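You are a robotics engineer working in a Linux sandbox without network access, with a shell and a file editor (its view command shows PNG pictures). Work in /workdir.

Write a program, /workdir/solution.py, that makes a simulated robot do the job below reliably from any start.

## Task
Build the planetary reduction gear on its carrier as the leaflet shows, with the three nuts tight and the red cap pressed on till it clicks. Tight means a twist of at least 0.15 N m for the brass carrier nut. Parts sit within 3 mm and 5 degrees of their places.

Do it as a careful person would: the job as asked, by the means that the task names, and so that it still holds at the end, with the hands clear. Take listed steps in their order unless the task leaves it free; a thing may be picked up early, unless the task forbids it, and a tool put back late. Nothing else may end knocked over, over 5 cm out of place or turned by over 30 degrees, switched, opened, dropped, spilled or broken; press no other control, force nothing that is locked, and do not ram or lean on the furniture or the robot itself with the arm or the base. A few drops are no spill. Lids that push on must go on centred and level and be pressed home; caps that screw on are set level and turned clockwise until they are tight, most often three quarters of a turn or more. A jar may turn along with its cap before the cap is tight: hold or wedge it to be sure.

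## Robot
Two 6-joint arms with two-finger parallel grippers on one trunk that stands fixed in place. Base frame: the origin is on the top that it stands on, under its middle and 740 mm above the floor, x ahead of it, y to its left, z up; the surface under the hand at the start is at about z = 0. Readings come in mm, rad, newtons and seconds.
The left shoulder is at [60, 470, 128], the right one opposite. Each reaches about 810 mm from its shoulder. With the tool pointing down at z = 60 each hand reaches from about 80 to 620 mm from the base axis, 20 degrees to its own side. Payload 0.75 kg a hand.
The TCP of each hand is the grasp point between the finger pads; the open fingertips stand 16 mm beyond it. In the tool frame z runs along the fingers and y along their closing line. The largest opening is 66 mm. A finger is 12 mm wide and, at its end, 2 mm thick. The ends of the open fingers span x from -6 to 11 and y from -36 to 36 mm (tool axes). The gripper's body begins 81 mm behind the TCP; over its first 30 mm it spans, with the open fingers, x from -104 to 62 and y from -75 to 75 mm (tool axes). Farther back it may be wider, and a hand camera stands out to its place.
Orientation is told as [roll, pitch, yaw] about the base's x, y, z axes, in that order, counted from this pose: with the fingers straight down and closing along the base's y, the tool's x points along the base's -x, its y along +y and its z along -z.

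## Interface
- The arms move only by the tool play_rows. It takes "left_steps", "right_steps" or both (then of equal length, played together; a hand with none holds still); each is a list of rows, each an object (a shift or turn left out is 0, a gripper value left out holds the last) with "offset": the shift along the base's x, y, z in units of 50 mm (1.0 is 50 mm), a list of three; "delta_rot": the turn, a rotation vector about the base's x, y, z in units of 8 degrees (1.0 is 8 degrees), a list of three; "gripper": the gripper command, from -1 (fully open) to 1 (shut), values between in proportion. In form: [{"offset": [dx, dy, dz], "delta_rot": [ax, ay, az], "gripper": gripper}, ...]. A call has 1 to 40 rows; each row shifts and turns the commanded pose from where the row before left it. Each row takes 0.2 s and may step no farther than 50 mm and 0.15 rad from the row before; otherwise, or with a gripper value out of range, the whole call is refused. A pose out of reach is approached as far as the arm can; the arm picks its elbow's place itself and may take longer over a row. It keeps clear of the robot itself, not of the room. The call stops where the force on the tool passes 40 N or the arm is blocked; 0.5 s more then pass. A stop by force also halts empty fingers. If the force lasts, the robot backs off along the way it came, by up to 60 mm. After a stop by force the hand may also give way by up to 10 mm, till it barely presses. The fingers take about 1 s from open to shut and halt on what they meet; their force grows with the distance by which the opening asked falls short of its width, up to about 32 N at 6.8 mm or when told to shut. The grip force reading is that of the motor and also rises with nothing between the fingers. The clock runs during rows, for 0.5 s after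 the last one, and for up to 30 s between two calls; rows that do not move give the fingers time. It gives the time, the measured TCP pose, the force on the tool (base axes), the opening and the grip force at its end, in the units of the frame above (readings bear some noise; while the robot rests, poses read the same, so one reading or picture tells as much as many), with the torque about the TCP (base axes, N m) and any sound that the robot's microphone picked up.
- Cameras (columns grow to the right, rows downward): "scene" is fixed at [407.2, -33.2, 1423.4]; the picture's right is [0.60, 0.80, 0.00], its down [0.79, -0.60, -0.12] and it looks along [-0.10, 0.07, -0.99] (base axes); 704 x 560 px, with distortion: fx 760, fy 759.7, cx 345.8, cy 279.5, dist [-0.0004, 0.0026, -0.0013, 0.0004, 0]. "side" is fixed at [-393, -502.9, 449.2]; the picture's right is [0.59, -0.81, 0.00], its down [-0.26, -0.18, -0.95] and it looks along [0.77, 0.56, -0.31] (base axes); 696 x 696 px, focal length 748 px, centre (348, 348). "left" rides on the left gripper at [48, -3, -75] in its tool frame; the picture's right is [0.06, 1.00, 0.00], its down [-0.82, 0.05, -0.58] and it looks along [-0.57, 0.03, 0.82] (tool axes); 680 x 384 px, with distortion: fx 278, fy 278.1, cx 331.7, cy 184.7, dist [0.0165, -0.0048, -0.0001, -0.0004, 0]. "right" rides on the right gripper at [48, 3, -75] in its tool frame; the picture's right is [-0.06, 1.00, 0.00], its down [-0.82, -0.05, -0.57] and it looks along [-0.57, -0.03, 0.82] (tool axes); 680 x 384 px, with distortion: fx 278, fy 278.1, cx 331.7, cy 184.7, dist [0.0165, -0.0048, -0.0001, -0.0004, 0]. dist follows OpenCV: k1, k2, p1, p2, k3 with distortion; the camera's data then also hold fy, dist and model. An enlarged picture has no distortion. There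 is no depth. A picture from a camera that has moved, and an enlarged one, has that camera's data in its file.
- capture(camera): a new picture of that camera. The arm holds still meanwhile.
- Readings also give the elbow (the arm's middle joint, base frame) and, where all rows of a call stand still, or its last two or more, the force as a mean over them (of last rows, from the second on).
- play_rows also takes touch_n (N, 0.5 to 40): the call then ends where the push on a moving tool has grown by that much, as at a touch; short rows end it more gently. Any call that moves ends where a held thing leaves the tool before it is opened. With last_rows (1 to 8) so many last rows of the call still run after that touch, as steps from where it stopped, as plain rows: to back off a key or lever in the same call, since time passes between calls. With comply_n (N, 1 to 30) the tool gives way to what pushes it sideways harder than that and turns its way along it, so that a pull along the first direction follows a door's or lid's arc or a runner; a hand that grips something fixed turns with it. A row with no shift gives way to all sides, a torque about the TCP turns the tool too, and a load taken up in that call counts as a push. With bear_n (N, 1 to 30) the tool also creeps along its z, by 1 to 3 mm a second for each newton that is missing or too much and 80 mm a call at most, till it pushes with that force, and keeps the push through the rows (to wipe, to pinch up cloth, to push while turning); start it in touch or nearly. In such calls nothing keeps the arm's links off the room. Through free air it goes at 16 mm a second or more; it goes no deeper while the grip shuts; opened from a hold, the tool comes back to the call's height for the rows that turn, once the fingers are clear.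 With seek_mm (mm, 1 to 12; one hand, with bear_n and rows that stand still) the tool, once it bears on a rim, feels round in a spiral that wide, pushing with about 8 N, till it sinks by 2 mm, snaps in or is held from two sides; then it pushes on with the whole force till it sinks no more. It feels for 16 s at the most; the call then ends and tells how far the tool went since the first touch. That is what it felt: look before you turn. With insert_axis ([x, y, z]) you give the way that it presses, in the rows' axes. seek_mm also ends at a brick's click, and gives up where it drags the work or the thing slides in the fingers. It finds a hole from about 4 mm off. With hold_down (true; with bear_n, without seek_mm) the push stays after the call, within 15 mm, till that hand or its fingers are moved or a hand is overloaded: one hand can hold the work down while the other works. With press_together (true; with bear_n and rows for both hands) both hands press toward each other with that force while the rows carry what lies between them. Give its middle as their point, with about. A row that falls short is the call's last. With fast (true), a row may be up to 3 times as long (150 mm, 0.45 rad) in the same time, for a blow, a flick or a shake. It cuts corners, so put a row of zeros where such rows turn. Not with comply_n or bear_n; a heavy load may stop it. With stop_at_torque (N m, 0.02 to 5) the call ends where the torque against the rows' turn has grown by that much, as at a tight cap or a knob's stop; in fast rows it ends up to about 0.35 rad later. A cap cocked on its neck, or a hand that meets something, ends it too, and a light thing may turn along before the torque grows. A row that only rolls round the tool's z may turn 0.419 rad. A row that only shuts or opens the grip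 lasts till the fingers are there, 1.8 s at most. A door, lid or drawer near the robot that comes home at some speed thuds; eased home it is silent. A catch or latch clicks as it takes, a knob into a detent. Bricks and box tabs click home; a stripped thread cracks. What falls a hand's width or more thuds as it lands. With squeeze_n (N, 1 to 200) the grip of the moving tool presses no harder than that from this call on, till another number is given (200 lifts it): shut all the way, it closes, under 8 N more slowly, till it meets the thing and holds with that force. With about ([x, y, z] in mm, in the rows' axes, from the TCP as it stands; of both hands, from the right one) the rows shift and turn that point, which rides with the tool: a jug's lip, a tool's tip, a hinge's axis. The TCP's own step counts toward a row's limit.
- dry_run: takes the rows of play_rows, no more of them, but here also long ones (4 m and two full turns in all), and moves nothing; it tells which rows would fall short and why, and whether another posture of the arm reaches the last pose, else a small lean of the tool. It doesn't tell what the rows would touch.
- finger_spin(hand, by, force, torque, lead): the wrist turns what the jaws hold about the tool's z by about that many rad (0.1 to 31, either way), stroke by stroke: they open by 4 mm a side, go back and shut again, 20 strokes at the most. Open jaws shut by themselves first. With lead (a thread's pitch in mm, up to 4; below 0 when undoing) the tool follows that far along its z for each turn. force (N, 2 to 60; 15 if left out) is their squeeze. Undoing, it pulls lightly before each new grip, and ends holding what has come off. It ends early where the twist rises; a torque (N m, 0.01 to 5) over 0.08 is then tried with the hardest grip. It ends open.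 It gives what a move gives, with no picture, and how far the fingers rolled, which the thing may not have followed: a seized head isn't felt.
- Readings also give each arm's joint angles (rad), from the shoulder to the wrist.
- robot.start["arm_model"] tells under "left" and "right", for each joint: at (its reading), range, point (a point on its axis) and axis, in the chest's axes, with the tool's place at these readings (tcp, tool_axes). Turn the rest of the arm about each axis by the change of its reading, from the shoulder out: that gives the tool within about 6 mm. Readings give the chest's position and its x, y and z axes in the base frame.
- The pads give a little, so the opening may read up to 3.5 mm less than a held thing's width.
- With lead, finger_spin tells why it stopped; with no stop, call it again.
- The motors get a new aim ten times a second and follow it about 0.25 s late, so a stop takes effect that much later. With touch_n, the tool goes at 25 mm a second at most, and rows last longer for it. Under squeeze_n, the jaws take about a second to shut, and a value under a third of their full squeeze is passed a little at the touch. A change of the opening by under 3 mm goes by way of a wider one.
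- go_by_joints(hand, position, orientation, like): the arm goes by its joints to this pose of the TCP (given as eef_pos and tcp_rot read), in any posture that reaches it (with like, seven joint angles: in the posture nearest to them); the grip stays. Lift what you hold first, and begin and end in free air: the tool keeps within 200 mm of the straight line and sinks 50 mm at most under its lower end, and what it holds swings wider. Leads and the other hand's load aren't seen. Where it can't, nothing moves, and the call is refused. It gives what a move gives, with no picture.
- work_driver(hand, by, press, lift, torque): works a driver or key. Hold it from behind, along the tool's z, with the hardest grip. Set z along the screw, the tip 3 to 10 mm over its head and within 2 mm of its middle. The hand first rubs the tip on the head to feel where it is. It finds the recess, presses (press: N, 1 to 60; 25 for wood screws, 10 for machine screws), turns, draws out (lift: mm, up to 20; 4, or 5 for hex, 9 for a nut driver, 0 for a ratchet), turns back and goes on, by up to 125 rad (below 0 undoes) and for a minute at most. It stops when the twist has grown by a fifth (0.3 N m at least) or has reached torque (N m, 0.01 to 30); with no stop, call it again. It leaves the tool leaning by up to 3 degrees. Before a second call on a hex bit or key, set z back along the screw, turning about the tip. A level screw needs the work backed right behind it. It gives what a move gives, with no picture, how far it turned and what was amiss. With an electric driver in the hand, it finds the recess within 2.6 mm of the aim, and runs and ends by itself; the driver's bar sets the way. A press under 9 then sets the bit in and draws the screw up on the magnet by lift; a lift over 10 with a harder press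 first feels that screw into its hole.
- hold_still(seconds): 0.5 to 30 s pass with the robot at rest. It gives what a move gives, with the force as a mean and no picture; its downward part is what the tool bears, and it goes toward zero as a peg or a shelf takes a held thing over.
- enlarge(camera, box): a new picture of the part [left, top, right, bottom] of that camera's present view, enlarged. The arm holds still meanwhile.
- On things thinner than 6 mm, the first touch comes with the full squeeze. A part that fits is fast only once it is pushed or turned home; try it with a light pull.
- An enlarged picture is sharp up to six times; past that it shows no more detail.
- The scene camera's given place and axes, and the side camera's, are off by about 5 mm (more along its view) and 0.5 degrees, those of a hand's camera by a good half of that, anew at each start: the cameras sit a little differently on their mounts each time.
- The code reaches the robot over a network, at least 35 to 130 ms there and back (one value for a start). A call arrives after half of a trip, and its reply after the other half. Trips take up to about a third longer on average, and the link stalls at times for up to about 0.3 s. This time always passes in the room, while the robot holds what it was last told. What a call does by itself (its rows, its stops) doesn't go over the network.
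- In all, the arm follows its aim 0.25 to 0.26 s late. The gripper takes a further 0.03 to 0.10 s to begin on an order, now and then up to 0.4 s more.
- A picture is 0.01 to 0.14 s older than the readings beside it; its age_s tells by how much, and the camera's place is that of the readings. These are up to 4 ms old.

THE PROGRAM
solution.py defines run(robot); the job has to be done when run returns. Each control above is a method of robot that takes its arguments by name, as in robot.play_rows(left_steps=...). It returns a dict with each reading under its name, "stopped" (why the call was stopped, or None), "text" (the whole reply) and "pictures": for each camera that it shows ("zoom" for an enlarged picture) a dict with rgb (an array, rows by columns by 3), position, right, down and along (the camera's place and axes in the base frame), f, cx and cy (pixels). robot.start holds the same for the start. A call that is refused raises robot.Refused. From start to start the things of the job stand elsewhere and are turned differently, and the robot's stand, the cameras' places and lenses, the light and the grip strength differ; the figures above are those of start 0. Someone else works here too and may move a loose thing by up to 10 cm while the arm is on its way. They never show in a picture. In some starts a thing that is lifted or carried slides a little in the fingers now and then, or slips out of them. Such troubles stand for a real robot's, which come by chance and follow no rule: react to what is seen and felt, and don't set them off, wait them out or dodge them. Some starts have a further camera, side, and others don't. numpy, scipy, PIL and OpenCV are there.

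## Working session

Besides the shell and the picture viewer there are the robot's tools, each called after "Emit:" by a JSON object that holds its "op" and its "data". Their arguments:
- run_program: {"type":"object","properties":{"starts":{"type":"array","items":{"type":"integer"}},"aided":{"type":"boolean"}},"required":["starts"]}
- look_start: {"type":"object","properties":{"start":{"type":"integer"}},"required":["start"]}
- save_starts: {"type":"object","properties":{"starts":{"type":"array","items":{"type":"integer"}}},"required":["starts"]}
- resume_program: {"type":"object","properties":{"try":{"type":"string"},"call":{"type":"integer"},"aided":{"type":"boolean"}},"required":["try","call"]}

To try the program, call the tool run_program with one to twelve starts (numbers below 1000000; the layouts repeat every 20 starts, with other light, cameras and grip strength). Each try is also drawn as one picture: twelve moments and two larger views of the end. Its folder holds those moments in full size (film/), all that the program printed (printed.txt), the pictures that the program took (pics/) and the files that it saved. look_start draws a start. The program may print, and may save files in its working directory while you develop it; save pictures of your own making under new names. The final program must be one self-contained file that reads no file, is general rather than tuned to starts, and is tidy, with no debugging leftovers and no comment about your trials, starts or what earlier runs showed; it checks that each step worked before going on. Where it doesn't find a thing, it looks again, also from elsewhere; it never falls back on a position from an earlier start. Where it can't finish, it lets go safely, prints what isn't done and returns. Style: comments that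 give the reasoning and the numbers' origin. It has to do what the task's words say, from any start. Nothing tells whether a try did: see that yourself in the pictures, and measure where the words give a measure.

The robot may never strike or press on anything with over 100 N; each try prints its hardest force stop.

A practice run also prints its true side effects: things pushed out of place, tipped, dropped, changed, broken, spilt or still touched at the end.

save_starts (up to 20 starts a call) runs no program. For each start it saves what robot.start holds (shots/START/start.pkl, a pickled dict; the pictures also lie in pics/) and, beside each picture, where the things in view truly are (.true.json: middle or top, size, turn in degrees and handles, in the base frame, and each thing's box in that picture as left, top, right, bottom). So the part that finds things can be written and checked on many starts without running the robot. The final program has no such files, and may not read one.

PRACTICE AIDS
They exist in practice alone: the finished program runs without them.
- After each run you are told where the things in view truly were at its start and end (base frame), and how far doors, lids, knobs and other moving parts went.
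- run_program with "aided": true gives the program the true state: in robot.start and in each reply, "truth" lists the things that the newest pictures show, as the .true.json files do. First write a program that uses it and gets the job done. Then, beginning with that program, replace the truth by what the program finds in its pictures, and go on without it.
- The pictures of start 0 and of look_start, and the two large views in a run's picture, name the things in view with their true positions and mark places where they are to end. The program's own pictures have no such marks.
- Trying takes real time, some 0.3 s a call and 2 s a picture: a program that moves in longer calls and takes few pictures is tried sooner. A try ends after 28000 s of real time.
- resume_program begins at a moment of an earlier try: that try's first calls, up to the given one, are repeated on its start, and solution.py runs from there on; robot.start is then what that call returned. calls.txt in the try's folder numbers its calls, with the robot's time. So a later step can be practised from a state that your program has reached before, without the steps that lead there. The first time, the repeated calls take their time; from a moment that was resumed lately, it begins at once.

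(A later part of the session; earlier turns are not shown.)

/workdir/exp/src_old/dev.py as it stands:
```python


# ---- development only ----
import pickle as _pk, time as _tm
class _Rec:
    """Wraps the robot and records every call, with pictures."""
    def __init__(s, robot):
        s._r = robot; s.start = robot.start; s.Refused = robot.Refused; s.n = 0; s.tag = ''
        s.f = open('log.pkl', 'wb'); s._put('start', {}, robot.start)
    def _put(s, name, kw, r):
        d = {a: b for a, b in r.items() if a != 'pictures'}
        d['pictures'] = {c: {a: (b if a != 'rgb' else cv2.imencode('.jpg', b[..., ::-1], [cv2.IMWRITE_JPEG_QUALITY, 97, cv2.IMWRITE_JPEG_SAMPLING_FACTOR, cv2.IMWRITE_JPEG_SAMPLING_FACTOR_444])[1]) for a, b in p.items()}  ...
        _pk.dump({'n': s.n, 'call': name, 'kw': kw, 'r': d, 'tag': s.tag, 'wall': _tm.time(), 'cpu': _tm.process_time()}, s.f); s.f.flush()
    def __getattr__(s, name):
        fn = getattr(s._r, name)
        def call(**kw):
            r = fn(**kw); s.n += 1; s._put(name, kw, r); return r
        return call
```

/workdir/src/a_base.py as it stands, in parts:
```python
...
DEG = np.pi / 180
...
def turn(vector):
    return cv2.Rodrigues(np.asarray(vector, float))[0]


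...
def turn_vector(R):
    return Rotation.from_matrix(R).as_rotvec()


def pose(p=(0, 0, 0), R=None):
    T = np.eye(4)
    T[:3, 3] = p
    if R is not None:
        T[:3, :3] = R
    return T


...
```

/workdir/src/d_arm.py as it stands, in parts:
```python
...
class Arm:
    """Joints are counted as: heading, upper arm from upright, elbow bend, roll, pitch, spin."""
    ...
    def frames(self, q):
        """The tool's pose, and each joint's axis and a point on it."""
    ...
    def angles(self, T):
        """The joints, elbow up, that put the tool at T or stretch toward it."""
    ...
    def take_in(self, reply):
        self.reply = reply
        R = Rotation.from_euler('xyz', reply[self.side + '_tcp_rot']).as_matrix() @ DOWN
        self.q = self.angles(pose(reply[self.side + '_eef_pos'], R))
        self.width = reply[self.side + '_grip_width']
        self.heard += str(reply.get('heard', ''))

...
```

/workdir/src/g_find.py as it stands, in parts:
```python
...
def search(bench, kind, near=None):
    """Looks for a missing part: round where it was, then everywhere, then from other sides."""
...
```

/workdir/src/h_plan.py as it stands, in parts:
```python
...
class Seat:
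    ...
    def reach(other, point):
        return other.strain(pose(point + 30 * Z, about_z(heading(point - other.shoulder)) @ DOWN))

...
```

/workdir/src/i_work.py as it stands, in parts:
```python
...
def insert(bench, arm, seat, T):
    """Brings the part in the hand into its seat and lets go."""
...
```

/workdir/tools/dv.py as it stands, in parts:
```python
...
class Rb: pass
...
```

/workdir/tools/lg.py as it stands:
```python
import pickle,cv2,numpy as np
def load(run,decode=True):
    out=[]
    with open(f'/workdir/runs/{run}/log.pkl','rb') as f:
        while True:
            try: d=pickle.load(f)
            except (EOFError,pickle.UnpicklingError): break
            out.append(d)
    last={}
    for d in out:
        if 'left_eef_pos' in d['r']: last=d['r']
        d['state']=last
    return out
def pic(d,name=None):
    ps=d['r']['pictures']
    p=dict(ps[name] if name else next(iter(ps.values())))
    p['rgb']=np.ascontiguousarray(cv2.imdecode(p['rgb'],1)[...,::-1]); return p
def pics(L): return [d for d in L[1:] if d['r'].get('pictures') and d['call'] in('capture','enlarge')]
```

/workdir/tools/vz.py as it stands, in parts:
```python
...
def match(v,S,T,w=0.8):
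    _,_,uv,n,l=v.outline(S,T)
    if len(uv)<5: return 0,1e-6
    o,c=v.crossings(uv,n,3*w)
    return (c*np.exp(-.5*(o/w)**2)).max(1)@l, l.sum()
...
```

```bash
cd /workdir; for s in 13 0; do echo "#### $s"; grep -B9 'SETBACK' runs/013_start$s/out.txt | grep -v '  gear' | cut -c1-170 | head -75; done
```

```text
#### 13
107   settle [-0.01 -0.22 -1.01]
108   stage 6.5 0 [ 0.24  0.03 -0.29]
109   stage -1.2 0 [-0.64 -0.24  1.7 ]
113   carrier v113 0.75 0.48 [-0.43  0.96  0.12  0.04  0.19 -0.03]
113 confirm v113 pin 0.81 0.77 1 [-0.05  0.08  0.3  -0.25 -0.47  0.  ]
113 ==== step 1 pin clock 189.8 wall 453 cpu 77
113 plan pin 4.26 [ 423.76 -185.86   28.48] right
116 identify v116 pin [ 423.7 -186.2   28.7] t0 q0.36 s0.53 w1.2 | pin [ 429.1 -188.3   19.1] t92 q0.16 s0.26 w-1.0
116 identify v116 pin [ 423.7 -186.2   28.7] t0 q0.36 s0.53 w1.2 | nut [ 434.5 -187.3   22.4] t90 q0.20 s0.39 w-0.6
116 SETBACK the pin is no longer where it was
--
426   stage 14.2 2 [-0.36  0.96  7.24]
428   stage 14.2 3 [1.64 2.52 9.41]
430   stage 14.2 4 [-0.64 -0.85  2.66]
432   hold v432 cover 0.59 0.44 3 [-0.02  0.29 -0.15  0.66 -0.06 -0.35]
433   carrier v433 0.71 0.12 [0.05 0.2  0.51 0.   0.05 0.03]
434   settle [ 1.17 -0.23  5.18]
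435   settle [ 0.18 -0.12  2.7 ]
436   settle [-0.34 -0.61  1.03]
437   settle [-0.02  0.2   5.53] gave up
437 SETBACK the hand did not get to its place
--
456   stage -1.2 2 [0.33 0.06 3.48]
458   stage -1.2 3 [-0.36 -0.5   3.66]
460   stage -1.2 4 [-0.35  0.26  4.06]
462   hold v462 cover 0.61 0.4 3 [-0.29  0.73 -2.92 -0.25  1.05  0.5 ]
463   carrier v463 0.56 0.16 [0.17 0.27 0.63 0.01 0.1  0.04]
464   settle [-0.46 -0.73 -2.33]
465   settle [-1.23 -0.12 -1.42]
466   settle [-1.21  0.81  5.15]
467   settle [-0.91  0.51  3.58] gave up
467 SETBACK the hand did not get to its place
468 insert right cover tilt 8.85 [ 1.24  0.95  0.57 -0.05  1.45  2.79] [-0.83 -0.62 -2.16]
469   hold v469 cover 0.6 0.43 3 [ 0.02 -0.    0.06  0.08 -0.11 -0.01]
470   carrier v470 0.56 0.15 [0.15 0.25 0.53 0.01 0.09 0.04]
471   settle [-0.54 -0.12  2.68]
472   settle [-1.15 -0.11  1.49]
473   settle [-0.71  0.8   5.57]
474   settle [-1.4   1.    3.77] gave up
474 SETBACK the hand did not get to its place
--
808   settle [ 1.08 -0.01  0.32]
809   settle [ 0.62 -0.74 -0.34]
810   settle [ 0.63 -0.26 -1.28]
811   settle [ 0.32 -0.23 -0.72] gave up
812   stage 4.5 0 [ 0.62  0.14 -0.13]
813   stage -1.2 0 [1.19 0.69 3.5 ]
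815   stage -1.2 2 [2.52 0.27 3.12]
819   carrier v819 0.47 0.17 [ 0.1  -0.16  0.46  0.    0.04 -0.02]
819 confirm v819 cap 0.5 1.0 4 [ 2.6   0.78  5.38 -0.51  2.13  0.  ]
819 SETBACK the cap has stuck on its way down
821 plan cap 2.89 [268.4   80.62  92.67] left
824 identify v824 cap [263.9  74.   94.1] t1 q0.15 s0.29 w-1.4
824 identify v824 cap [263.9  74.   94.1] t1 q0.15 s0.29 w-1.4
824 SETBACK the cap is no longer where it was
#### 0
155   carrier v155 0.76 0.47 [ 0.04 -0.05  0.67 -0.2  -0.12 -0.02]
155 confirm v155 pin 0.64 0.77 1 [-0.12 -0.42  0.25 -0.09  0.01  0.  ]
155 ==== step 2 pin clock 277.4 wall 571 cpu 58
155 plan pin 4.23 [ 499.58 -156.55   17.82] right
158 identify v158 pin [ 499.7 -157.1   18. ] t1 q0.62 s0.69 w3.8 | pin [ 490.8 -168.     5.9] t89 q0.12 s0.22 w-1.3
158 grasp right pin 0.27 26 tilt 10.15 slant 9.0 [ 0.68  0.83  1.08 -0.15  1.1  -2.26]
161   settle [-0.77 -0.07 -0.01]
162   shut 10.7 [-0.46  0.73 -0.71]
164 STOPPED stopped in row 3 (right hand): the held thing left the tool; the commanded pose is now the measured one
164 SETBACK stopped in row 3 (right hand): the held thing left the tool; the commanded pose is now the measured one
--
298   stage 19.0 0 [-0.53 -0.22 -0.16]
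299   stage 8.9 0 [ 0.42 -0.01 -0.06]
300   stage -1.2 0 [ 0.37 -0.09  1.23]
304   carrier v304 0.82 0.46 [ 0.02  0.43  0.17  0.07 -0.06  0.05]
304 confirm v304 cage 0.71 0.83 1 [-0.23  0.34 -0.42  0.35  0.71  0.  ]
304 ==== step 8 cage clock 542.2 wall 1051 cpu 71
304 plan cage 5.91 [188.67 341.37  22.32] left
306 identify v306 cage [191.1 343.7  17.5] t99 q0.46 s0.59 w2.6 | cage [193.8 342.9  25.3] t91 q0.26 s0.50 w0.1
306 identify v306 cage [191.1 343.7  17.5] t99 q0.46 s0.59 w2.6 | nut [190.  344.9  26. ] t91 q0.30 s0.60 w0.6
306 SETBACK the cage lies otherwise than it seemed
--
339   stage 8.9 0 [ 0.32  0.49 -0.36]
340   stage -1.2 0 [-0.01  0.1   0.84]
344   carrier v344 0.73 0.48 [ 0.08 -0.25  0.63 -0.2  -0.11 -0.07]
344 confirm v344 cage 0.66 0.82 1 [-0.41 -0.17 -1.1  -0.35  0.89  0.  ]
344 ==== step 9 cage clock 637.8 wall 1217 cpu 91
344 plan cage 7.0 [191.07 343.74  17.52] left
344 tight route -7.08
346 identify v346 cage [191.1 343.7  17.5] t99 q0.00 s0.00 w-0.0
346 identify v346 cage [191.1 343.7  17.5] t99 q0.00 s0.00 w-0.0
346 SETBACK the cage is no longer where it was
--
861 insert left cap tilt 17.94 [-1.23  0.37  1.56  0.35  1.24  1.4 ] [-0.91  0.2  -0.86]
862   hold v862 cap 0.9 0.81 1 [-0.32  0.27  0.47  0.07  0.41  0.  ]
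863   carrier v863 0.88 0.03 [-0.32  0.49  0.36 -0.01 -0.01 -0.01]
864   settle [-0.65  1.45 -2.21]
865   settle [-0.43  0.26 -0.41]
866   stage 4.5 0 [0.6  0.38 0.7 ]
867   stage -1.2 0 [0.12 0.   0.99]
871   carrier v871 0.31 0.17 [-0.37  0.62  0.23 -0.01 -0.01 -0.02]
871 confirm v871 cap 0.71 1.0 1 [ 0.57 -0.69  6.35  0.18  0.48  0.  ]
871 SETBACK the cap has stuck on its way down
```

```bash
cd /workdir; cat > /tmp/c.py <<'E'
import sys; sys.path.insert(0,'/workdir/tools')
from lg import *
np.set_printoptions(precision=2, suppress=True, linewidth=220)
L=load(sys.argv[1]); a,b=int(sys.argv[2]),int(sys.argv[3])
for d in L:
    if a<=d['n']<=b:
        kw=d['kw']; r=d['r']
        if d['call']!='play_rows': print(d['n'],d['call']); continue
        side='left' if 'left_steps' in kw else 'right'; rows=kw[side+'_steps']
        off=sum(np.array(x.get('offset',[0,0,0]),float) for x in rows)*50; rot=sum(np.array(x.get('delta_rot',[0,0,0]),float) for x in rows)*8
        print(d['n'],side[0],len(rows),'off',off,'rot',rot,'g',rows[0].get('gripper'),'| t%.1f'%r['clock'],np.array(r[side+'_eef_pos']),'F',r[side+'_contact_force'],'w',r[side+'_grip_width'],np.array(r[side+'_joint angles'])[[0,1,3,4,5,6]]*1000)
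E
cp /tmp/c.py tools/c.py; python tools/c.py 013_start4 366 396; sed -n '/^366 plan/,/^400/p' runs/013_start4/out.txt | head -30
```

```text
366 enlarge
367 r 40 off [ 107.56 -447.27   96.67] rot [  21.86   27.61 -189.54] g None | t643.8 [ 338.  -391.7  230.7] F [4.6, 1.7, 2.1] w 17.5 [ 281. -265. 1847.  -10. 1510. -148.]
368 r 3 off [ -8.1  -12.61   0.8 ] rot [ 0.63  0.67 -7.49] g None | t645.1 [ 329.6 -404.7  231.6] F [2.9, 0.2, 1.8] w 17.5 [ 237. -297. 1871.    0. 1525.  -52.]
369 l 17 off [ 100.86 -374.48 -155.58] rot [ -4.47  -7.4  -34.01] g -1.0 | t649.1 [425.8  42.4  73.5] F [0.1, -0.1, 3.3] w 65.7 [ 853.  686. 1059.   30. 1239.   98.]
370 enlarge
371 l 5 off [ 2.9  -4.98  1.41] rot [-0.42 -1.47 -6.46] g -0.48484848484848486 | t650.8 [426.7  39.7  69.6] F [-7.3, 7.1, -0.4] w 48.6 [ 853.  698. 1049.   37. 1236.  -19.]
372 l 6 off [ -1.8    2.32 -28.92] rot [0.52 0.64 0.91] g None | t652.5 [427.6  39.9  46.6] F [2.0, -0.9, 1.7] w 48.6 [ 853.  719. 1089.   33. 1175.  -12.]
373 l 5 off [-0.16  0.33 -8.54] rot [ 0.07 -0.11 -0.65] g None | t654.1 [427.   39.9  37.6] F [1.3, -0.3, 1.9] w 48.6 [ 853.  724. 1112.   35. 1143.  -19.]
374 l 6 off [ 1.39  1.66 -0.12] rot [ 0.35 -0.33  0.54] g None | t655.9 [428.6  42.3  37.3] F [1.0, -0.7, 2.3] w 48.6 [ 850.  724. 1112.   30. 1145.  -21.]
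375 l 6 off [-0.09  0.11 -0.02] rot [-0. -0. -0.] g None | t657.6 [428.1  42.8  37.2] F [1.0, -0.9, 1.5] w 48.6 [ 850.  721. 1119.   28. 1141.  -17.]
376 l 2 off [5.14 4.43 0.91] rot [ 0.45 -0.79  0.05] g None | t658.6 [429.7  44.7  36.8] F [0.8, -2.6, 1.7] w 48.6 [ 850.  721. 1121.   14. 1141.  -17.]
377 l 1 off [0. 0. 0.] rot [0. 0. 0.] g -0.6545454545454545 | t659.6 [429.9  44.6  36. ] F [1.8, -1.6, 1.4] w 54.7 [ 850.  721. 1122.   16. 1138.  -17.]
378 l 6 off [ 1.88 -3.53 54.57] rot [-1.84 -1.59 -0.2 ] g None | t661.3 [430.5  44.   72.9] F [-0.3, 0.5, -3.3] w 54.7 [ 852.  689. 1056.   12. 1236.  -17.]
379 l 29 off [-14.6    0.18 -21.11] rot [  15.58   -6.45 -149.32] g -1.0 | t668.9 [420.6  42.6  72. ] F [1.9, -1.0, 2.6] w 65.7 [  852.   833.   787.    52.  1534. -2639.]
380 enlarge
381 l 4 off [ 4.6   2.57 -4.23] rot [ 1.08 -0.48  2.06] g -0.48484848484848486 | t670.4 [422.6  45.9  63.8] F [-7.6, 9.2, -1.6] w 48.6 [  852.   852.   778.    35.  1545. -2602.]
382 l 5 off [ -0.47  -0.77 -22.91] rot [-0.02 -0.13  0.17] g None | t671.9 [424.3  44.4  44.6] F [1.7, -1.0, 1.9] w 48.6 [  852.   855.   836.    33.  1468. -2597.]
383 l 5 off [ 0.21 -0.26 -8.14] rot [-0.04 -0.06  0.07] g None | t673.5 [423.9  44.1  35.8] F [0.8, -0.4, 1.4] w 48.6 [  852.   864.   846.    35.  1449. -2597.]
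384 l 6 off [ 0.08 -0.09 -0.14] rot [-0.06 -0.05  0.  ] g None | t675.3 [422.6  46.3  32.9] F [-7.2, 9.3, -0.5] w 48.6 [  852.   864.   857.    33.  1449. -2602.]
385 l 7 off [-0.25 -1.11 -0.26] rot [-0.04 -0.11 -0.02] g None | t677.2 [425.1  43.7  38. ] F [0.9, -0.7, 2.0] w 48.6 [  852.   860.   848.    31.  1443. -2602.]
386 l 2 off [2.78 1.94 1.77] rot [-0.08  0.17 -0.14] g None | t678.2 [424.3  44.6  35.7] F [-6.2, 6.7, 0.7] w 48.6 [  852.   864.   848.    31.  1449. -2602.]
387 l 1 off [0. 0. 0.] rot [0. 0. 0.] g -0.6545454545454545 | t679.2 [423.1  45.5  34.4] F [-7.8, 8.4, -0.9] w 54.7 [  852.   867.   846.    31.  1456. -2602.]
388 l 7 off [ 0.29 -1.25 52.15] rot [-1.14 -0.91 -0.12] g None | t681.1 [424.1  44.1  70.5] F [2.5, -4.0, -2.4] w 54.7 [  852.   859.   742.    33.  1569. -2602.]
389 l 40 off [ 0.06  1.52 -0.25] rot [  2.85   7.58 278.89] g -1.0 | t690.9 [424.4  45.2  76.1] F [8.5, -9.0, 0.7] w 65.7 [ 852.  843.  752.   26. 1566. 2264.]
390 l 6 off [ -0.54   0.65 -19.48] rot [1.19 1.22 6.18] g None | t692.6 [423.8  44.7  70.6] F [2.2, -2.0, 1.6] w 65.7 [ 852.  846.  764.   31. 1552. 2377.]
391 enlarge
392 l 4 off [ 5.51  2.52 10.63] rot [-1.44 -1.12 -1.26] g -0.48484848484848486 | t694.1 [427.7  47.   67.4] F [7.3, -9.5, 0.4] w 48.6 [ 845.  848.  773.   31. 1539. 2353.]
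393 l 5 off [ -4.53  -3.29 -37.21] rot [1.12 0.96 0.26] g None | t695.7 [426.6  45.2  45.3] F [1.3, -1.5, 1.7] w 48.6 [ 848.  864.  817.   30. 1480. 2353.]
394 l 5 off [ 1.5  -1.7   7.43] rot [-1.28 -1.14  0.03] g None | t697.3 [426.5  45.8  37.8] F [7.1, -8.6, -1.4] w 48.6 [ 848.  862.  845.   30. 1450. 2358.]
395 l 6 off [ -1.18   1.35 -15.88] rot [ 1.14  0.98 -0.  ] g None | t699.0 [426.1  46.7  32.8] F [1.9, -1.9, 2.0] w 48.6 [ 846.  862.  862.   31. 1433. 2354.]
396 l 7 off [ 0.22 -0.25 -0.08] rot [-0.   -0.01  0.  ] g None | t701.0 [427.3  45.   35.9] F [0.9, -0.8, 1.3] w 48.6 [ 848.  866.  845.   28. 1445. 2356.]
366 plan thrust ring 3.8 [417.19  31.35  22.22] left
370 identify v370 thrust ring [417.2  31.   22.5] t0 q0.72 s0.76 w9.1
370 grasp left thrust ring 0.41 49 tilt 9.6 slant -9.0 [-0.86  0.92  0.92 -0.04  1.14  0.01]
373   settle [4.71 2.08 1.35]
374   settle [6.38 4.47 1.06]
375   settle [5.89 4.95 0.99] gave up
375 SETBACK the hand did not get to its place
378 plan thrust ring 3.81 [417.16  31.    22.5 ] left
380 identify v380 thrust ring [420.9  33.6  22.7] t0 q0.72 s0.79 w9.2
380 grasp left thrust ring 0.56 49 tilt 0.21 slant 0.0 [-0.86  1.05  0.66 -0.03  1.43  2.59]
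383   settle [ 1.8   2.36 -0.46]
384   settle [ 0.57  4.57 -3.35]
385   settle [2.99 1.91 1.79] gave up
385 SETBACK the hand did not get to its place
388 plan thrust ring 3.88 [420.92  33.56  22.69] left
391 identify v391 thrust ring [420.9  33.7  22.7] t0 q0.78 s0.81 w10.3
391 grasp left thrust ring 0.56 49 tilt 0.1 slant 0.0 [-0.85  1.06  0.66 -0.03  1.44 -2.36]
394   settle [0.81 1.79 1.61]
395   settle [ 0.43  2.68 -3.39]
396   settle [ 1.59  0.96 -0.28] gave up
397   shut 33.1 [ 0.7   0.87 -0.67]
399 insert left thrust ring tilt 0.53 [-1.07  0.51  1.34 -0.03  1.32 -2.19] [ 1.72  1.22 -0.59]
400   hold v400 thrust ring 0.64 0.42 1 [ 0.    0.24  0.01 -0.39 -0.04 -0.  ]
```

```bash
cd /workdir; cat > tools/jl.py <<'E'
# joint command vs reading from a log
import sys; sys.path.insert(0,'/workdir/tools')
from dv import *
def joints(name,side):
    L=load(name); r=Rb(); r.start=dict(L[0]['r']); r.start['pictures']={n:pic(L[0],n) for n in L[0]['r']['pictures']}
    a=Arm(r,side); T=a.frames(a.q)[0]; out=[]; seg=0
    for d in L[1:]:
        rows=d['kw'].get(side+'_steps')
        if not rows: continue
        cs=[]
        for x in rows:
            T=pose(T[:3,3]+50*np.array(x.get('offset',[0,0,0]),float),turn(8*DEG*np.array(x.get('delta_rot',[0,0,0]),float))@T[:3,:3]); cs.append(T)
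        q0=a.q.copy(); a.take_in(d['r'])
        if d['r']['stopped']: T=a.frames(a.q)[0]; seg+=1; continue
        out.append(dict(n=d['n'],seg=seg,cmds=cs,q0=q0,q=a.q.copy(),F=np.array(d['r'][side+'_contact_force']),M=np.array(d['r'][side+'_wrist_torque']),tag=d['tag'],clock=d['r']['clock'],kw=d['kw']))
    return a,out
if __name__=='__main__':
    a,out=joints(sys.argv[1],sys.argv[2])
    np.set_printoptions(precision=1,suppress=True)
    for o in out:
        if int(sys.argv[3])<=o['n']<=int(sys.argv[4]):
            c=np.array([a.angles(T) for T in o['cmds']]); T,axes,pts=a.frames(o['q'])
            tau=np.cross(axes,T[:3,3]-pts)@o['F']/1000+axes@o['M']
            print(o['n'],len(c),'moved',np.round((o['q']-o['q0'])*1000).astype(int),'cmd-q',(c[-1]-o['q'])*1000,'tau',np.round(tau*10).astype(int))
E
python tools/jl.py 013_start4 left 284 420 | column -t | cut -c1-200
```

```text
bash: column: command not found
```

```bash
cd /workdir; python tools/jl.py 013_start4 left 366 440 | cut -c1-200
```

```text
369 17 moved [-663  969 -800    0 -331  -68] cmd-q [   7.5 -177.7  375.4 -224.1 -157.1  164. ] tau [  0 -18 -10  -1   0   0]
371 5 moved [  1  14 -12  -8  -2 118] cmd-q [   4.9 -173.4  350.9 -214.3 -135.1  155. ] tau [-5  8 27 -1 20  0]
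372 6 moved [  0  22  39   2 -61  -5] cmd-q [   5.  -160.   354.3 -226.5 -138.9  164.1] tau [  4 -10 -10   1  -4   1]
373 5 moved [ -1   4  24  -1 -33   6] cmd-q [   5.4 -151.3  338.8 -227.2 -124.5  175. ] tau [  5 -11  -8   1  -2   0]
374 6 moved [4 0 0 3 4 4] cmd-q [   2.2 -153.8  341.8 -219.8 -131.2  157.7] tau [  1 -13  -9   0  -2   0]
375 6 moved [-1 -4  8  4 -6 -5] cmd-q [   3.5 -150.   334.3 -223.7 -125.5  162.6] tau [ 1 -8 -7  0 -2  0]
376 2 moved [ 0  0  2 15 -1 -1] cmd-q [  11.7 -153.5  334.1 -221.1 -126.   163.8] tau [ -6 -11 -12  -2  -5   0]
377 1 moved [ 1  2  0 -2 -1  2] cmd-q [  10.8 -155.3  334.5 -218.8 -124.7  161.9] tau [  1  -9 -10   1  -4   0]
378 6 moved [ -1 -33 -66   4  96  -1] cmd-q [  10.2 -205.2  351.3 -212.  -132.9  142.5] tau [ 0 19 12  0  2  0]
379 29 moved [   0  145 -272  -41  304 2623] cmd-q [-142.3 -209.2  437.8  186.8 -178.7 -149. ] tau [  4 -15 -11   1  -3   0]
381 4 moved [  0  20 -10  19  10 -37] cmd-q [-137.6 -210.5  431.7  182.8 -175.5 -145.7] tau [ 1 16 30  0 23  0]
382 5 moved [  0   3  58   1 -78  -7] cmd-q [-139.7 -186.6  405.2  184.9 -156.2 -153.6] tau [  3 -11  -9   1  -3   1]
383 5 moved [  0   9  14  -4 -20   2] cmd-q [-140.3 -184.3  400.5  190.  -157.  -159.8] tau [ 2 -7 -5  1  0  0]
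384 6 moved [-1  0  9  4  1  5] cmd-q [-139.6 -185.   392.5  186.  -160.4 -165.2] tau [ 3 13 29  1 23  1]
385 7 moved [ 0 -5 -8  1 -6  2] cmd-q [-141.6 -177.9  397.6  186.1 -154.8 -169.1] tau [  1 -12  -8   0  -2   1]
386 2 moved [ 0  5 -2  0  6 -1] cmd-q [-133.8 -186.   398.3  183.1 -158.1 -156.3] tau [-2  4 19  0 18  0]
387 1 moved [ 0  4 -2 -1  8  0] cmd-q [-133.7 -189.6  400.6  184.3 -166.5 -156.2] tau [-3 15 30  0 22  0]
388 7 moved [   0   -9 -104   -1  112    1] cmd-q [-135.7 -252.3  450.6  184.4 -179.4 -141.7] tau [ -4  10  -3  -1 -10   0]
389 40 moved [   -1   -17    13     8    -5 -4869] cmd-q [-101.6 -397.3  720.3  106.4 -531.2 -115.7] tau [  3 -10 -27   1 -24   1]
390 6 moved [   0    4   11   -5  -12 -112] cmd-q [-108.2 -357.9  702.6  129.3 -516.6 -126.1] tau [  1 -10 -10   1  -5   1]
392 4 moved [  8   2   6   0 -11  23] cmd-q [-102.5 -389.6  711.4  125.  -525.9 -113.2] tau [ -4  -9 -26  -2 -23  -1]
393 5 moved [ -4  15  46   1 -60   2] cmd-q [-109.8 -338.7  685.2  128.5 -524.1 -138. ] tau [  0 -11  -9  -1  -3   0]
394 5 moved [  1  -1  27   0 -29  -6] cmd-q [-111.4 -357.7  669.5  134.6 -515.6 -138.5] tau [ -2  -1 -22  -1 -21   1]
395 6 moved [  1  -3  22  -1 -20   4] cmd-q [-111.7 -322.6  646.3  133.1 -500.3 -140.8] tau [  0 -13 -12   1  -5   1]
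396 7 moved [ -1   7 -24   3  15  -2] cmd-q [-110.3 -328.6  668.7  130.2 -515.3 -138.4] tau [ 0 -7 -6  0 -1  1]
397 1 moved [-2  0  2  2  1  0] cmd-q [-108.2 -328.4  667.1  128.1 -516.  -138. ] tau [-1 -6 10  0 13  1]
398 6 moved [  0  -2 -47  -2  53   6] cmd-q [-107.1 -384.9  690.   132.6 -525.  -127.9] tau [-2 16  9 -1  0 -1]
399 15 moved [-216 -553  738   -2 -185  160] cmd-q [-169.7 -259.5  408.7  115.1 -353.7 -184.9] tau [  2  -2 -23   1 -16   0]
402 4 moved [ -3  -1  22   1 -29 -11] cmd-q [-167.9 -251.5  405.8  118.5 -356.3 -194.3] tau [  1  -2 -20   1 -13   0]
403 5 moved [  0  10  15  -4 -24   0] cmd-q [-165.  -227.3  403.3  105.9 -362.1 -176. ] tau [-1 -8 -7 -1 -1  0]
404 5 moved [  0  11  14   2 -25   5] cmd-q [-164.5 -222.5  404.1  117.  -366.4 -186.9] tau [  0 -10  -8  -1   0  -1]
405 5 moved [  0  13  14   3 -23  -7] cmd-q [-165.6 -218.6  402.3  120.2 -371.1 -199.6] tau [  0 -10  -9  -1  -1   0]
406 5 moved [  0  10  16  -7 -30   4] cmd-q [-165.2 -211.9  399.   116.  -373.7 -190.4] tau [ 5 -8 -9  1 -2 -1]
407 5 moved [ -1  12  17   5 -29   2] cmd-q [-164.  -205.7  394.   125.2 -373.1 -199.3] tau [-1 -7 -8 -2 -2 -1]
408 2 moved [ 1  4 -1 -1 -1  1] cmd-q [-164.2 -203.6  391.6  124.1 -368.5 -198. ] tau [  0 -10  -9  -1  -1  -1]
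409 1 moved [-1  2  1  0  0  2] cmd-q [-163.1 -205.7  390.5  124.2 -369.  -200. ] tau [-1 -7  1 -1  3 -1]
410 8 moved [  4 -54 -95   3 153   3] cmd-q [-155.9 -264.4  400.3  110.4 -357.2 -176.1] tau [ 2 13  8  1 -1  0]
412 40 moved [-113  405 -693  105  143 4594] cmd-q [-167.  -114.1  252.3  186.6  -30.5 -175.2] tau [ 6  0  8  2  9 -1]
413 6 moved [   0   14  127    0 -136  -13] cmd-q [-166.4  -80.3  212.7  189.8   -7.3 -208.7] tau [ -1 -15 -11   0  -3   0]
415 4 moved [  5  20 -18   3   4 -31] cmd-q [-154.7  -83.4  201.1  185.1    0.1 -204. ] tau [ 2 16 31  0 22  1]
416 5 moved [ -2  19  40   4 -53 -16] cmd-q [-163.4  -69.5  195.8  182.7    4.2 -203.3] tau [ -1 -16 -11   0  -2   0]
417 5 moved [  0  14   2  -8 -11   3] cmd-q [-163.4  -74.1  204.7  184.1   -7.9 -199.7] tau [ 4 -9 -8  2 -2 -1]
418 1 moved [ 0  0  5  2 -6 -1] cmd-q [-163.3  -74.1  200.1  182.5   -2.  -198.8] tau [  1 -26 -19   1  -5   0]
419 6 moved [  0 -14 -27  -8  42   5] cmd-q [-164.  -109.2  195.4  188.8   -1.6 -198.5] tau [ 2 19 11  0  1  0]
420 38 moved [  245  -306   395  -231   115 -3338] cmd-q [ -16.  -232.7  453.  -189.4 -344.5  135.4] tau [ 1 -9 -8  0 -2 -1]
423 5 moved [-15   0  24  35 -36 -19] cmd-q [ -30.8 -258.8  452.3 -179.9 -354.6  112.5] tau [  6  -6 -22   1 -14   1]
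424 6 moved [-4 -2  8 -1 -8 -3] cmd-q [ -27.8 -231.3  446.8 -191.9 -353.6  120. ] tau [ 0 -6  0  0  3  1]
425 7 moved [ 1 -4  1 -3  0 -1] cmd-q [ -28.  -227.9  446.7 -189.4 -354.8  122.1] tau [  3 -12 -11   1  -2   1]
426 6 moved [ 1  2  3  0 -8  0] cmd-q [ -29.  -229.8  444.4 -190.2 -348.6  123. ] tau [ -1 -10 -11  -1  -3   0]
427 5 moved [  0   6  15   6 -20   9] cmd-q [ -27.9 -223.5  437.4 -190.  -345.6  132.2] tau [  3 -10  -8   0  -1  -1]
428 5 moved [ -1  14   5  -2 -15  -7] cmd-q [ -27.8 -222.6  446.3 -203.8 -359.7  137.2] tau [  0 -10  -8   0  -1   1]
429 5 moved [  4  11  10 -10 -20  10] cmd-q [ -20.  -217.1  447.5 -201.7 -363.1  153.3] tau [ -1 -35 -22  -2   1   0]
430 2 moved [ 1 -1  2 -2 -2  0] cmd-q [ -17.1 -210.1  434.4 -207.2 -346.4  155.8] tau [ -3 -19  -1  -2   8   0]
431 1 moved [ 4  0  2 -1  6  3] cmd-q [ -21.1 -210.1  432.8 -205.8 -351.9  153.1] tau [  1 -20  -4   0   7  -1]
432 8 moved [ -1 -50 -94   7 145 -22] cmd-q [ -26.6 -276.9  445.2 -171.8 -341.8  103.1] tau [ 2 17 10  2 -1  1]
434 16 moved [-231  374 -503  108 -276  978] cmd-q [ -24.6 -156.   337.4 -218.5 -143.   133.1] tau [ 6 -8  1  2  5  1]
436 4 moved [ 11  43 -65 -34  32  54] cmd-q [ -16.3 -166.5  349.  -216.3 -145.2  137.1] tau [-5 20 33 -1 24 -1]
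437 5 moved [  0   6  60   3 -70   0] cmd-q [ -26.9 -142.4  324.3 -216.9 -128.4  134.9] tau [  9 -11  -9   2  -3   0]
438 5 moved [ -2  13   7   5 -14  -3] cmd-q [ -24.8 -144.1  324.1 -224.6 -132.5  143.6] tau [ 1 -6 -2  1  1  1]
439 1 moved [ 0  4  1 -3  5  1] cmd-q [ -24.6 -147.8  323.4 -221.2 -137.1  142.5] tau [ 5  2 17  2 16  0]
440 6 moved [  1 -16 -19   4  33  -2] cmd-q [ -15.3 -186.1  322.8 -219.5 -127.6  136. ] tau [-2 27 14  0  1  0]
```

```bash
cd /workdir; cat > /tmp/d.py <<'E'
import sys; sys.path.insert(0,'/workdir/tools')
from jl import *
np.set_printoptions(precision=1,suppress=True)
a,out=joints(sys.argv[1],sys.argv[2]); last=None
for o in out:
    T=a.frames(o['q'])[0]; C=o['cmds'][-1]
    d=np.r_[C[:3,3]-T[:3,3], turn_vector(T[:3,:3].T@C[:3,:3])*1000]
    if last is None or np.abs((d-last)*(3,3,1.5,1,1,1)).max()>float(sys.argv[3]): print(o['n'],o['seg'],len(o['cmds']),d,np.round(o['q'],2))
    last=d
E
python /tmp/d.py 013_start4 left 45 | head -50
```

```text
6 0 8 [ 0.5 -1.5 -1.1 -4.5  0.1  7.1] [-0.3  0.2  1.4  0.1  2.1  0.1]
177 0 15 [-38.2  31.8 -13.7 176.3  45.4  35.1] [ 0.   0.   2.2 -0.   1.5 -0.1]
275 0 11 [-65.5  24.1 -19.3 187.8  39.1  34.4] [ 0.3  0.   2.2 -0.   1.5  0.2]
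379 0 29 [-65.7  22.5 -14.7 182.1  64.8  25.7] [-0.8  1.   0.6 -0.1  1.5  2.6]
389 0 40 [-62.2  22.4  -0.8 214.8  77.8  23. ] [-0.8  1.   0.6 -0.   1.6 -2.3]
412 0 40 [-64.4  21.7 -10.  172.2  73.2  37.6] [-1.2  0.9  0.7  0.1  1.4  2.4]
420 0 38 [-61.7  24.7 -18.1 196.4  50.5  35.7] [-0.9  0.7  1.2 -0.2  1.4 -1. ]
441 0 24 [-61.3  24.1 -19.1 188.1  41.2  25.3] [-1.1  0.2  1.8 -0.   0.8 -0.1]
537 0 33 [-61.3  24.7 -16.8 194.9  62.4  29.3] [-0.7  0.7  1.1 -0.   1.3 -2.1]
544 0 37 [-64.9  22.2  -4.8 148.9  55.4  42.3] [-1.1  0.5  1.3 -0.1  1.4  1.6]
561 0 33 [-63.1  21.6 -20.3 192.8  48.   32. ] [-1.2  0.1  2.1  0.   1.  -1.3]
591 0 40 [-62.5  22.2 -21.1 181.7  54.4  33.1] [-1.4  0.   2.1  0.2  1.   1.6]
650 0 14 [-61.6  25.   -9.1 199.2  30.2  26.6] [-1.1  0.4  1.3 -0.   1.4 -0.4]
675 0 24 [-62.9  25.3 -17.  192.1  38.1  22.4] [-0.2 -0.1  1.7 -0.   1.6 -0. ]
742 0 40 [-61.4  25.  -10.4 217.3  62.2  25.7] [-1.   0.4  1.4 -0.   1.4 -2. ]
803 1 2 [ 0.5 -0.9  2.5  1.4 -7.8  5.1] [-1.   0.5  1.5 -0.   1.2  0.2]
893 7 17 [ 1.8 -1.8  2.2 -6.5 41.6  5.2] [-1.   0.4  1.4 -0.   1.3 -2.7]
904 8 22 [ 2.6  0.5  0.5  3.4 47.1 -3.3] [-1.   0.4  1.4 -0.   1.3 -2.8]
912 9 14 [ -3.    5.   -3.2 -18.1  -1.2   6.1] [-0.2 -0.1  1.7 -0.   1.6 -0.1]
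```

```bash
cd /workdir; cat > /tmp/e.py <<'E'
import sys; sys.path.insert(0,'/workdir/tools')
from lg import *
import re,collections
L=load('013_start4')
for n in (176,177,179,275,277):
    print(n,L[n]['r']['text'][:900].replace('\n',' | '),'\n')
for s in (0,4,13,17):
    L=load('013_start%d'%s); c=collections.Counter()
    for d in L[1:]:
        if d['call']=='play_rows':
            t=d['r']['text'].split('\n')
            for l in t:
                if not re.match(r'(clock|left_|right_|chest)',l): c[re.sub(r'[-\d.]+','#',l)[:200]]+=1
    print(s,c.most_common(12))
E
python /tmp/e.py; python tools/c.py 013_start4 173 180;  python tools/c.py 013_start4 272 278
```

```text
176 3.05 times; it has an f, cx and cy of its own 

177 clock: 299.1 | left_eef_pos: [192.5, 465.0, 82.9] | left_tcp_rot: [0.03, 0.565, 0.105] | left_contact_force: [3.3, 0.1, 0.9] | left_wrist_torque: [0.05, -0.1, 0.03] | left_grip_width: 65.7 | left_grip_force: 0.0 | left_joint angles: [-0.002, -0.192, 0.0, 2.416, 0.026, 1.484, 0.086] | left_elbow: [61.0, 470.1, 433.9] | left hand out of reach, approached as far as the arm can: row 8 (row 8: the arm would meet the robot's body; short by 17.0 mm and 0.052 rad) | right_eef_pos: [329.3, -406.0, 231.9] | right_tcp_rot: [-0.009, -0.05, 0.293] | right_contact_force: [0.8, 2.5, -1.1] | right_wrist_torque: [0.0, -0.07, -0.09] | right_grip_width: 65.7 | right_grip_force: 0.0 | right_joint angles: [0.239, -0.305, 0.0, 1.878, -0.007, 1.518, -0.056] | right_elbow: [28.1, -478.1, 432.0] | left joints allow a turn about the tool's z of: [0.175, 0.0] | chest position: [0.0, 0.2, 128.0] | chest axes: [[1.0, 0.0, 0.0], [0.0, 1.0, 0.0], [0.0, 0.0, 

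179 clock: 302.6 | left_eef_pos: [206.9, 115.8, 105.9] | left_tcp_rot: [0.293, 0.028, 0.138] | left_contact_force: [-1.3, 5.7, -0.9] | left_wrist_torque: [0.06, -0.02, -0.08] | left_grip_width: 65.7 | left_grip_force: 0.1 | left_joint angles: [1.199, 0.34, 0.0, 1.55, -0.04, 1.545, 1.337] | left_elbow: [117.0, 324.8, 391.0] | right_eef_pos: [329.4, -405.9, 232.4] | right_tcp_rot: [-0.011, -0.05, 0.293] | right_contact_force: [1.7, 1.3, -1.2] | right_wrist_torque: [-0.02, -0.05, -0.05] | right_grip_width: 65.7 | right_grip_force: 0.0 | right_joint angles: [0.237, -0.305, 0.0, 1.876, -0.007, 1.518, -0.056] | right_elbow: [28.1, -478.1, 432.0] | left joints allow a turn about the tool's z of: [4.363, -1.571] | chest position: [0.0, 0.2, 128.0] | chest axes: [[1.0, 0.0, 0.0], [0.0, 1.0, 0.0], [0.0, 0.0, 1.0]] 

275 clock: 462.1 | left_eef_pos: [182.9, 503.5, 78.0] | left_tcp_rot: [-0.171, 0.6, 0.056] | left_contact_force: [4.5, 0.4, -0.2] | left_wrist_torque: [0.05, 0.11, 0.04] | left_grip_width: 65.7 | left_grip_force: 0.1 | left_joint angles: [-0.307, -0.15, 0.0, 2.421, 0.026, 1.492, -0.209] | left_elbow: [73.0, 474.1, 433.9] | left hand out of reach, approached as far as the arm can: row 5 (row 5: the arm would meet the robot's body; short by 3.0 mm and 0.0 rad) | right_eef_pos: [329.6, -406.7, 233.7] | right_tcp_rot: [-0.01, -0.054, 0.293] | right_contact_force: [2.4, 1.4, 0.3] | right_wrist_torque: [0.0, 0.11, -0.1] | right_grip_width: 65.7 | right_grip_force: 0.1 | right_joint angles: [0.236, -0.307, 0.0, 1.873, -0.007, 1.522, -0.058] | right_elbow: [27.1, -477.9, 431.9] | left joints allow a turn about the tool's z of: [0.0, 0.0] | chest position: [0.0, 0.2, 128.0] | chest axes: [[1.0, 0.0, 0.0], [0.0, 1.0, 0.0], [0.0, 0.0, 1.0]] 

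277 clock: 465.2 | left_eef_pos: [503.3, 403.4, 91.0] | left_tcp_rot: [-0.015, 0.012, 0.096] | left_contact_force: [-7.1, 1.6, 0.0] | left_wrist_torque: [0.01, 0.03, -0.06] | left_grip_width: 65.7 | left_grip_force: 0.0 | left_joint angles: [0.141, 0.375, 0.0, 1.517, 0.019, 1.258, 0.232] | left_elbow: [224.1, 447.0, 385.0] | right_eef_pos: [329.6, -406.9, 233.9] | right_tcp_rot: [-0.01, -0.054, 0.293] | right_contact_force: [1.7, 0.8, 0.3] | right_wrist_torque: [0.01, 0.05, -0.06] | right_grip_width: 65.7 | right_grip_force: 0.1 | right_joint angles: [0.236, -0.307, 0.0, 1.874, -0.009, 1.522, -0.058] | right_elbow: [27.1, -477.9, 431.9] | left joints allow a turn about the tool's z of: [3.142, -2.793] | chest position: [0.0, 0.2, 128.0] | chest axes: [[1.0, 0.0, 0.0], [0.0, 1.0, 0.0], [0.0, 0.0, 1.0]] 

0 [("left joints allow a turn about the tool's z of: [#, #]", 619), ("right joints allow a turn about the tool's z of: [#, #]", 100), ('stopped in row # (left hand): the torque grew by the amount asked; the commanded pose is now the measured one', 7), ('stopped in row # (right hand): the held thing left the tool; the commanded pose is now the measured one', 1), ("left hand out of reach, approached as far as the arm can: row # (row #: the arm would meet the robot's body; short by # mm and # rad)", 1), ('heard: snap', 1)]
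4 [("left joints allow a turn about the tool's z of: [#, #]", 485), ("right joints allow a turn about the tool's z of: [#, #]", 186), ('stopped in row # (left hand): the torque grew by the amount asked; the commanded pose is now the measured one', 6), ('stopped in row # (left hand): the held thing left the tool; the commanded pose is now the measured one', 3), ("left hand out of reach, approached as far as the arm can: row # (row #: the arm would meet the robot's body; short by # mm and # rad)", 2), ("right hand out of reach, approached as far as the arm can: row # (row #: the arm would meet the robot's body; short by # mm and # rad)", 1)]
13 [("left joints allow a turn about the tool's z of: [#, #]", 432), ("right joints allow a turn about the tool's z of: [#, #]", 338), ('stopped in row # (left hand): the torque grew by the amount asked; the commanded pose is now the measured one', 4), ('stopped in row # (right hand): the torque grew by the amount asked; the commanded pose is now the measured one', 2)]
17 [("left joints allow a turn about the tool's z of: [#, #]", 577), ("right joints allow a turn about the tool's z of: [#, #]", 84), ('stopped in row # (left hand): the torque grew by the amount asked; the commanded pose is now the measured one', 6), ('heard: snap', 1)]
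173 enlarge
174 r 7 off [-19.48 -79.55 150.08] rot [-1.52 -1.89 14.09] g None | t293.8 [ 329.  -405.8  230.6] F [0.1, 2.1, -3.0] w 65.7 [ 239. -304. 1881.   -7. 1518.  -56.]
175 l 10 off [-106.32  -98.01 -140.21] rot [21.79 18.46 13.05] g -1.0 | t296.4 [209.9 315.1  93. ] F [1.2, 0.7, 2.8] w 65.7 [ 775.  -37. 2162.   30. 1475.  862.]
176 enlarge
177 l 15 off [-55.08 182.76 -18.92] rot [-27.85  12.97   8.97] g -1.0 | t299.1 [192.5 465.   82.9] F [3.3, 0.1, 0.9] w 65.7 [  -2. -192. 2416.   26. 1484.   86.]
178 enlarge
179 l 13 off [  14.62 -354.11   27.91] rot [ 16.43 -28.77  -6.64] g -1.0 | t302.6 [206.9 115.8 105.9] F [-1.3, 5.7, -0.9] w 65.7 [1199.  340. 1550.  -40. 1545. 1337.]
180 enlarge
272 enlarge
273 l 25 off [ 30.26 429.63 -29.49] rot [-17.87  29.23   7.08] g -1.0 | t460.2 [214.9 510.8  74.8] F [1.2, -1.0, 2.5] w 65.7 [-281.  -49. 2316.   19. 1489. -182.]
274 enlarge
275 l 11 off [-58.7  -14.86  -0.39] rot [-1.83 -0.52  0.87] g -1.0 | t462.1 [182.9 503.5  78. ] F [4.5, 0.4, -0.2] w 65.7 [-307. -150. 2421.   26. 1492. -209.]
276 enlarge
277 l 11 off [ 326.65 -101.97   19.67] rot [ 10.8  -33.52  -1.78] g -1.0 | t465.2 [503.3 403.4  91. ] F [-7.1, 1.6, 0.0] w 65.7 [ 141.  375. 1517.   19. 1258.  232.]
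278 enlarge
```

```bash
cd /workdir; cat > /tmp/f.py <<'E'
import sys; sys.path.insert(0,'/workdir/tools')
from lg import *
import re,collections
for name in sys.argv[1:]:
    L=load(name); by=collections.OrderedDict(); lastc=0
    for a,d in zip(L,L[1:]):
        k=d['tag'].split(' ')[-1] or 'start'; e=by.setdefault(k,np.zeros(6)); c=d['r'].get('clock',lastc)
        rows=len(d['kw'].get('left_steps') or d['kw'].get('right_steps') or [])
        e+=[d['call']=='play_rows',d['call']=='enlarge',rows*0.2,c-lastc,d['wall']-a['wall'],d['cpu']-a['cpu']]; lastc=c
    print(name); 
    for k,e in by.items(): print('  %-8s moves %3d pics %3d rowtime %4d sim %4d wall %4d cpu %3d'%(k,*e))
    t=open(f'/workdir/runs/{name}/out.txt').read()
    print('  settle lines',t.count('settle'),'gave up',t.count('gave up'))
    w=[(d['wall']-a['wall'])-(d['cpu']-a['cpu']) for a,d in zip(L,L[1:]) if d['call']=='enlarge']; print('  pic wall',np.percentile(w,[10,50,90]))
    for d in L[1:]:
        if 'out of reach' in d['r']['text']:
            s='left' if 'left_steps' in d['kw'] else 'right'
            print('  ',d['n'],d['r'][s+'_eef_pos'],d['r'][s+'_tcp_rot'],re.search('out of reach.*',d['r']['text']).group(0)[40:])
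E
cp /tmp/f.py tools/stats.py; python tools/stats.py 013_start17 013_start0 013_start13 013_start4
```

```text
013_start17
  start    moves  45 pics  38 rowtime   83 sim  147 wall  327 cpu  45
  pin      moves  98 pics  20 rowtime  152 sim  224 wall  452 cpu   7
  ring     moves  18 pics   4 rowtime   23 sim   35 wall   71 cpu   1
  washer   moves  46 pics  12 rowtime   63 sim   98 wall  196 cpu   5
  cage     moves  48 pics  12 rowtime   62 sim   97 wall  216 cpu   4
  sun      moves  19 pics   5 rowtime   22 sim   36 wall   73 cpu   1
  planet   moves  48 pics  15 rowtime   67 sim  103 wall  266 cpu   3
  annulus  moves  18 pics   6 rowtime   27 sim   40 wall  106 cpu   1
  cover    moves  20 pics   5 rowtime   31 sim   46 wall  126 cpu   1
  nut      moves 263 pics  38 rowtime  361 sim  515 wall 1809 cpu   9
  cap      moves  38 pics   6 rowtime   55 sim   83 wall  172 cpu   3
  settle lines 101 gave up 13
  pic wall [1.23502917 1.57391929 2.28604485]
013_start0
  start    moves  55 pics  45 rowtime  102 sim  177 wall  381 cpu  52
  pin      moves  84 pics  19 rowtime  132 sim  187 wall  334 cpu   8
  ring     moves  17 pics   4 rowtime   20 sim   32 wall   62 cpu   1
  washer   moves  49 pics  12 rowtime   72 sim  110 wall  210 cpu   6
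  cage     moves  76 pics  18 rowtime  122 sim  202 wall  372 cpu  32
  sun      moves  19 pics   5 rowtime   24 sim   38 wall   87 cpu   1
  planet   moves  48 pics  15 rowtime   66 sim  102 wall  226 cpu   3
  annulus  moves  22 pics   6 rowtime   33 sim   48 wall  147 cpu   1
  cover    moves  20 pics   5 rowtime   30 sim   45 wall  158 cpu   1
  nut      moves 290 pics  43 rowtime  418 sim  586 wall 1921 cpu  11
  cap      moves  39 pics   8 rowtime   47 sim   76 wall  166 cpu   3
  settle lines 96 gave up 8
  pic wall [1.09224102 1.41377669 2.10981867]
   345 [168.5, 340.0, 101.5] [0.024, -0.943, -0.057] rm can: row 30 (row 30: the arm would meet the robot's body; short by 16.0 mm and 0.0 rad)
013_start13
  start    moves  52 pics  44 rowtime   93 sim  161 wall  394 cpu  74
  pin      moves  55 pics  16 rowtime   82 sim  123 wall  301 cpu   8
  ring     moves  18 pics   4 rowtime   27 sim   39 wall   73 cpu   1
  washer   moves  44 pics  12 rowtime   66 sim   98 wall  206 cpu   5
  cage     moves  44 pics  12 rowtime   61 sim   92 wall  183 cpu   5
  sun      moves  16 pics   5 rowtime   24 sim   35 wall   73 cpu   1
  planet   moves  48 pics  15 rowtime   60 sim   93 wall  206 cpu   3
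  annulus  moves  18 pics   6 rowtime   23 sim   35 wall   94 cpu   1
  cover    moves  68 pics  15 rowtime   98 sim  141 wall  483 cpu   4
  nut      moves 264 pics  40 rowtime  368 sim  510 wall 1681 cpu  10
  cap      moves 143 pics 113 rowtime  232 sim  418 wall  781 cpu 105
  settle lines 84 gave up 8
  pic wall [1.05641472 1.24969056 1.84656097]
013_start4
  start    moves 153 pics 131 rowtime  277 sim  475 wall  962 cpu 175
  pin      moves  67 pics  15 rowtime  112 sim  158 wall  270 cpu   5
  ring     moves  39 pics   6 rowtime   59 sim   87 wall  133 cpu   4
  washer   moves  49 pics  12 rowtime   75 sim  111 wall  239 cpu   6
  cage     moves  52 pics  12 rowtime   67 sim  104 wall  210 cpu   5
  sun      moves  19 pics   5 rowtime   30 sim   43 wall   98 cpu   1
  planet   moves  66 pics  23 rowtime   99 sim  151 wall  312 cpu  10
  annulus  moves  19 pics   6 rowtime   30 sim   43 wall  143 cpu   1
  cover    moves  22 pics   7 rowtime   29 sim   46 wall  118 cpu   2
  nut      moves 185 pics  24 rowtime  268 sim  360 wall 1207 cpu   6
  settle lines 105 gave up 18
  pic wall [1.11997203 1.45866904 2.10404244]
   177 [192.5, 465.0, 82.9] [0.03, 0.565, 0.105] rm can: row 8 (row 8: the arm would meet the robot's body; short by 17.0 mm and 0.052 rad)
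   275 [182.9, 503.5, 78.0] [-0.171, 0.6, 0.056] rm can: row 5 (row 5: the arm would meet the robot's body; short by 3.0 mm and 0.0 rad)
   280 [167.5, -376.7, 88.9] [-0.241, 0.274, 0.033] rm can: row 7 (row 7: the arm would meet the robot's body; short by 12.0 mm and 0.035 rad)
```

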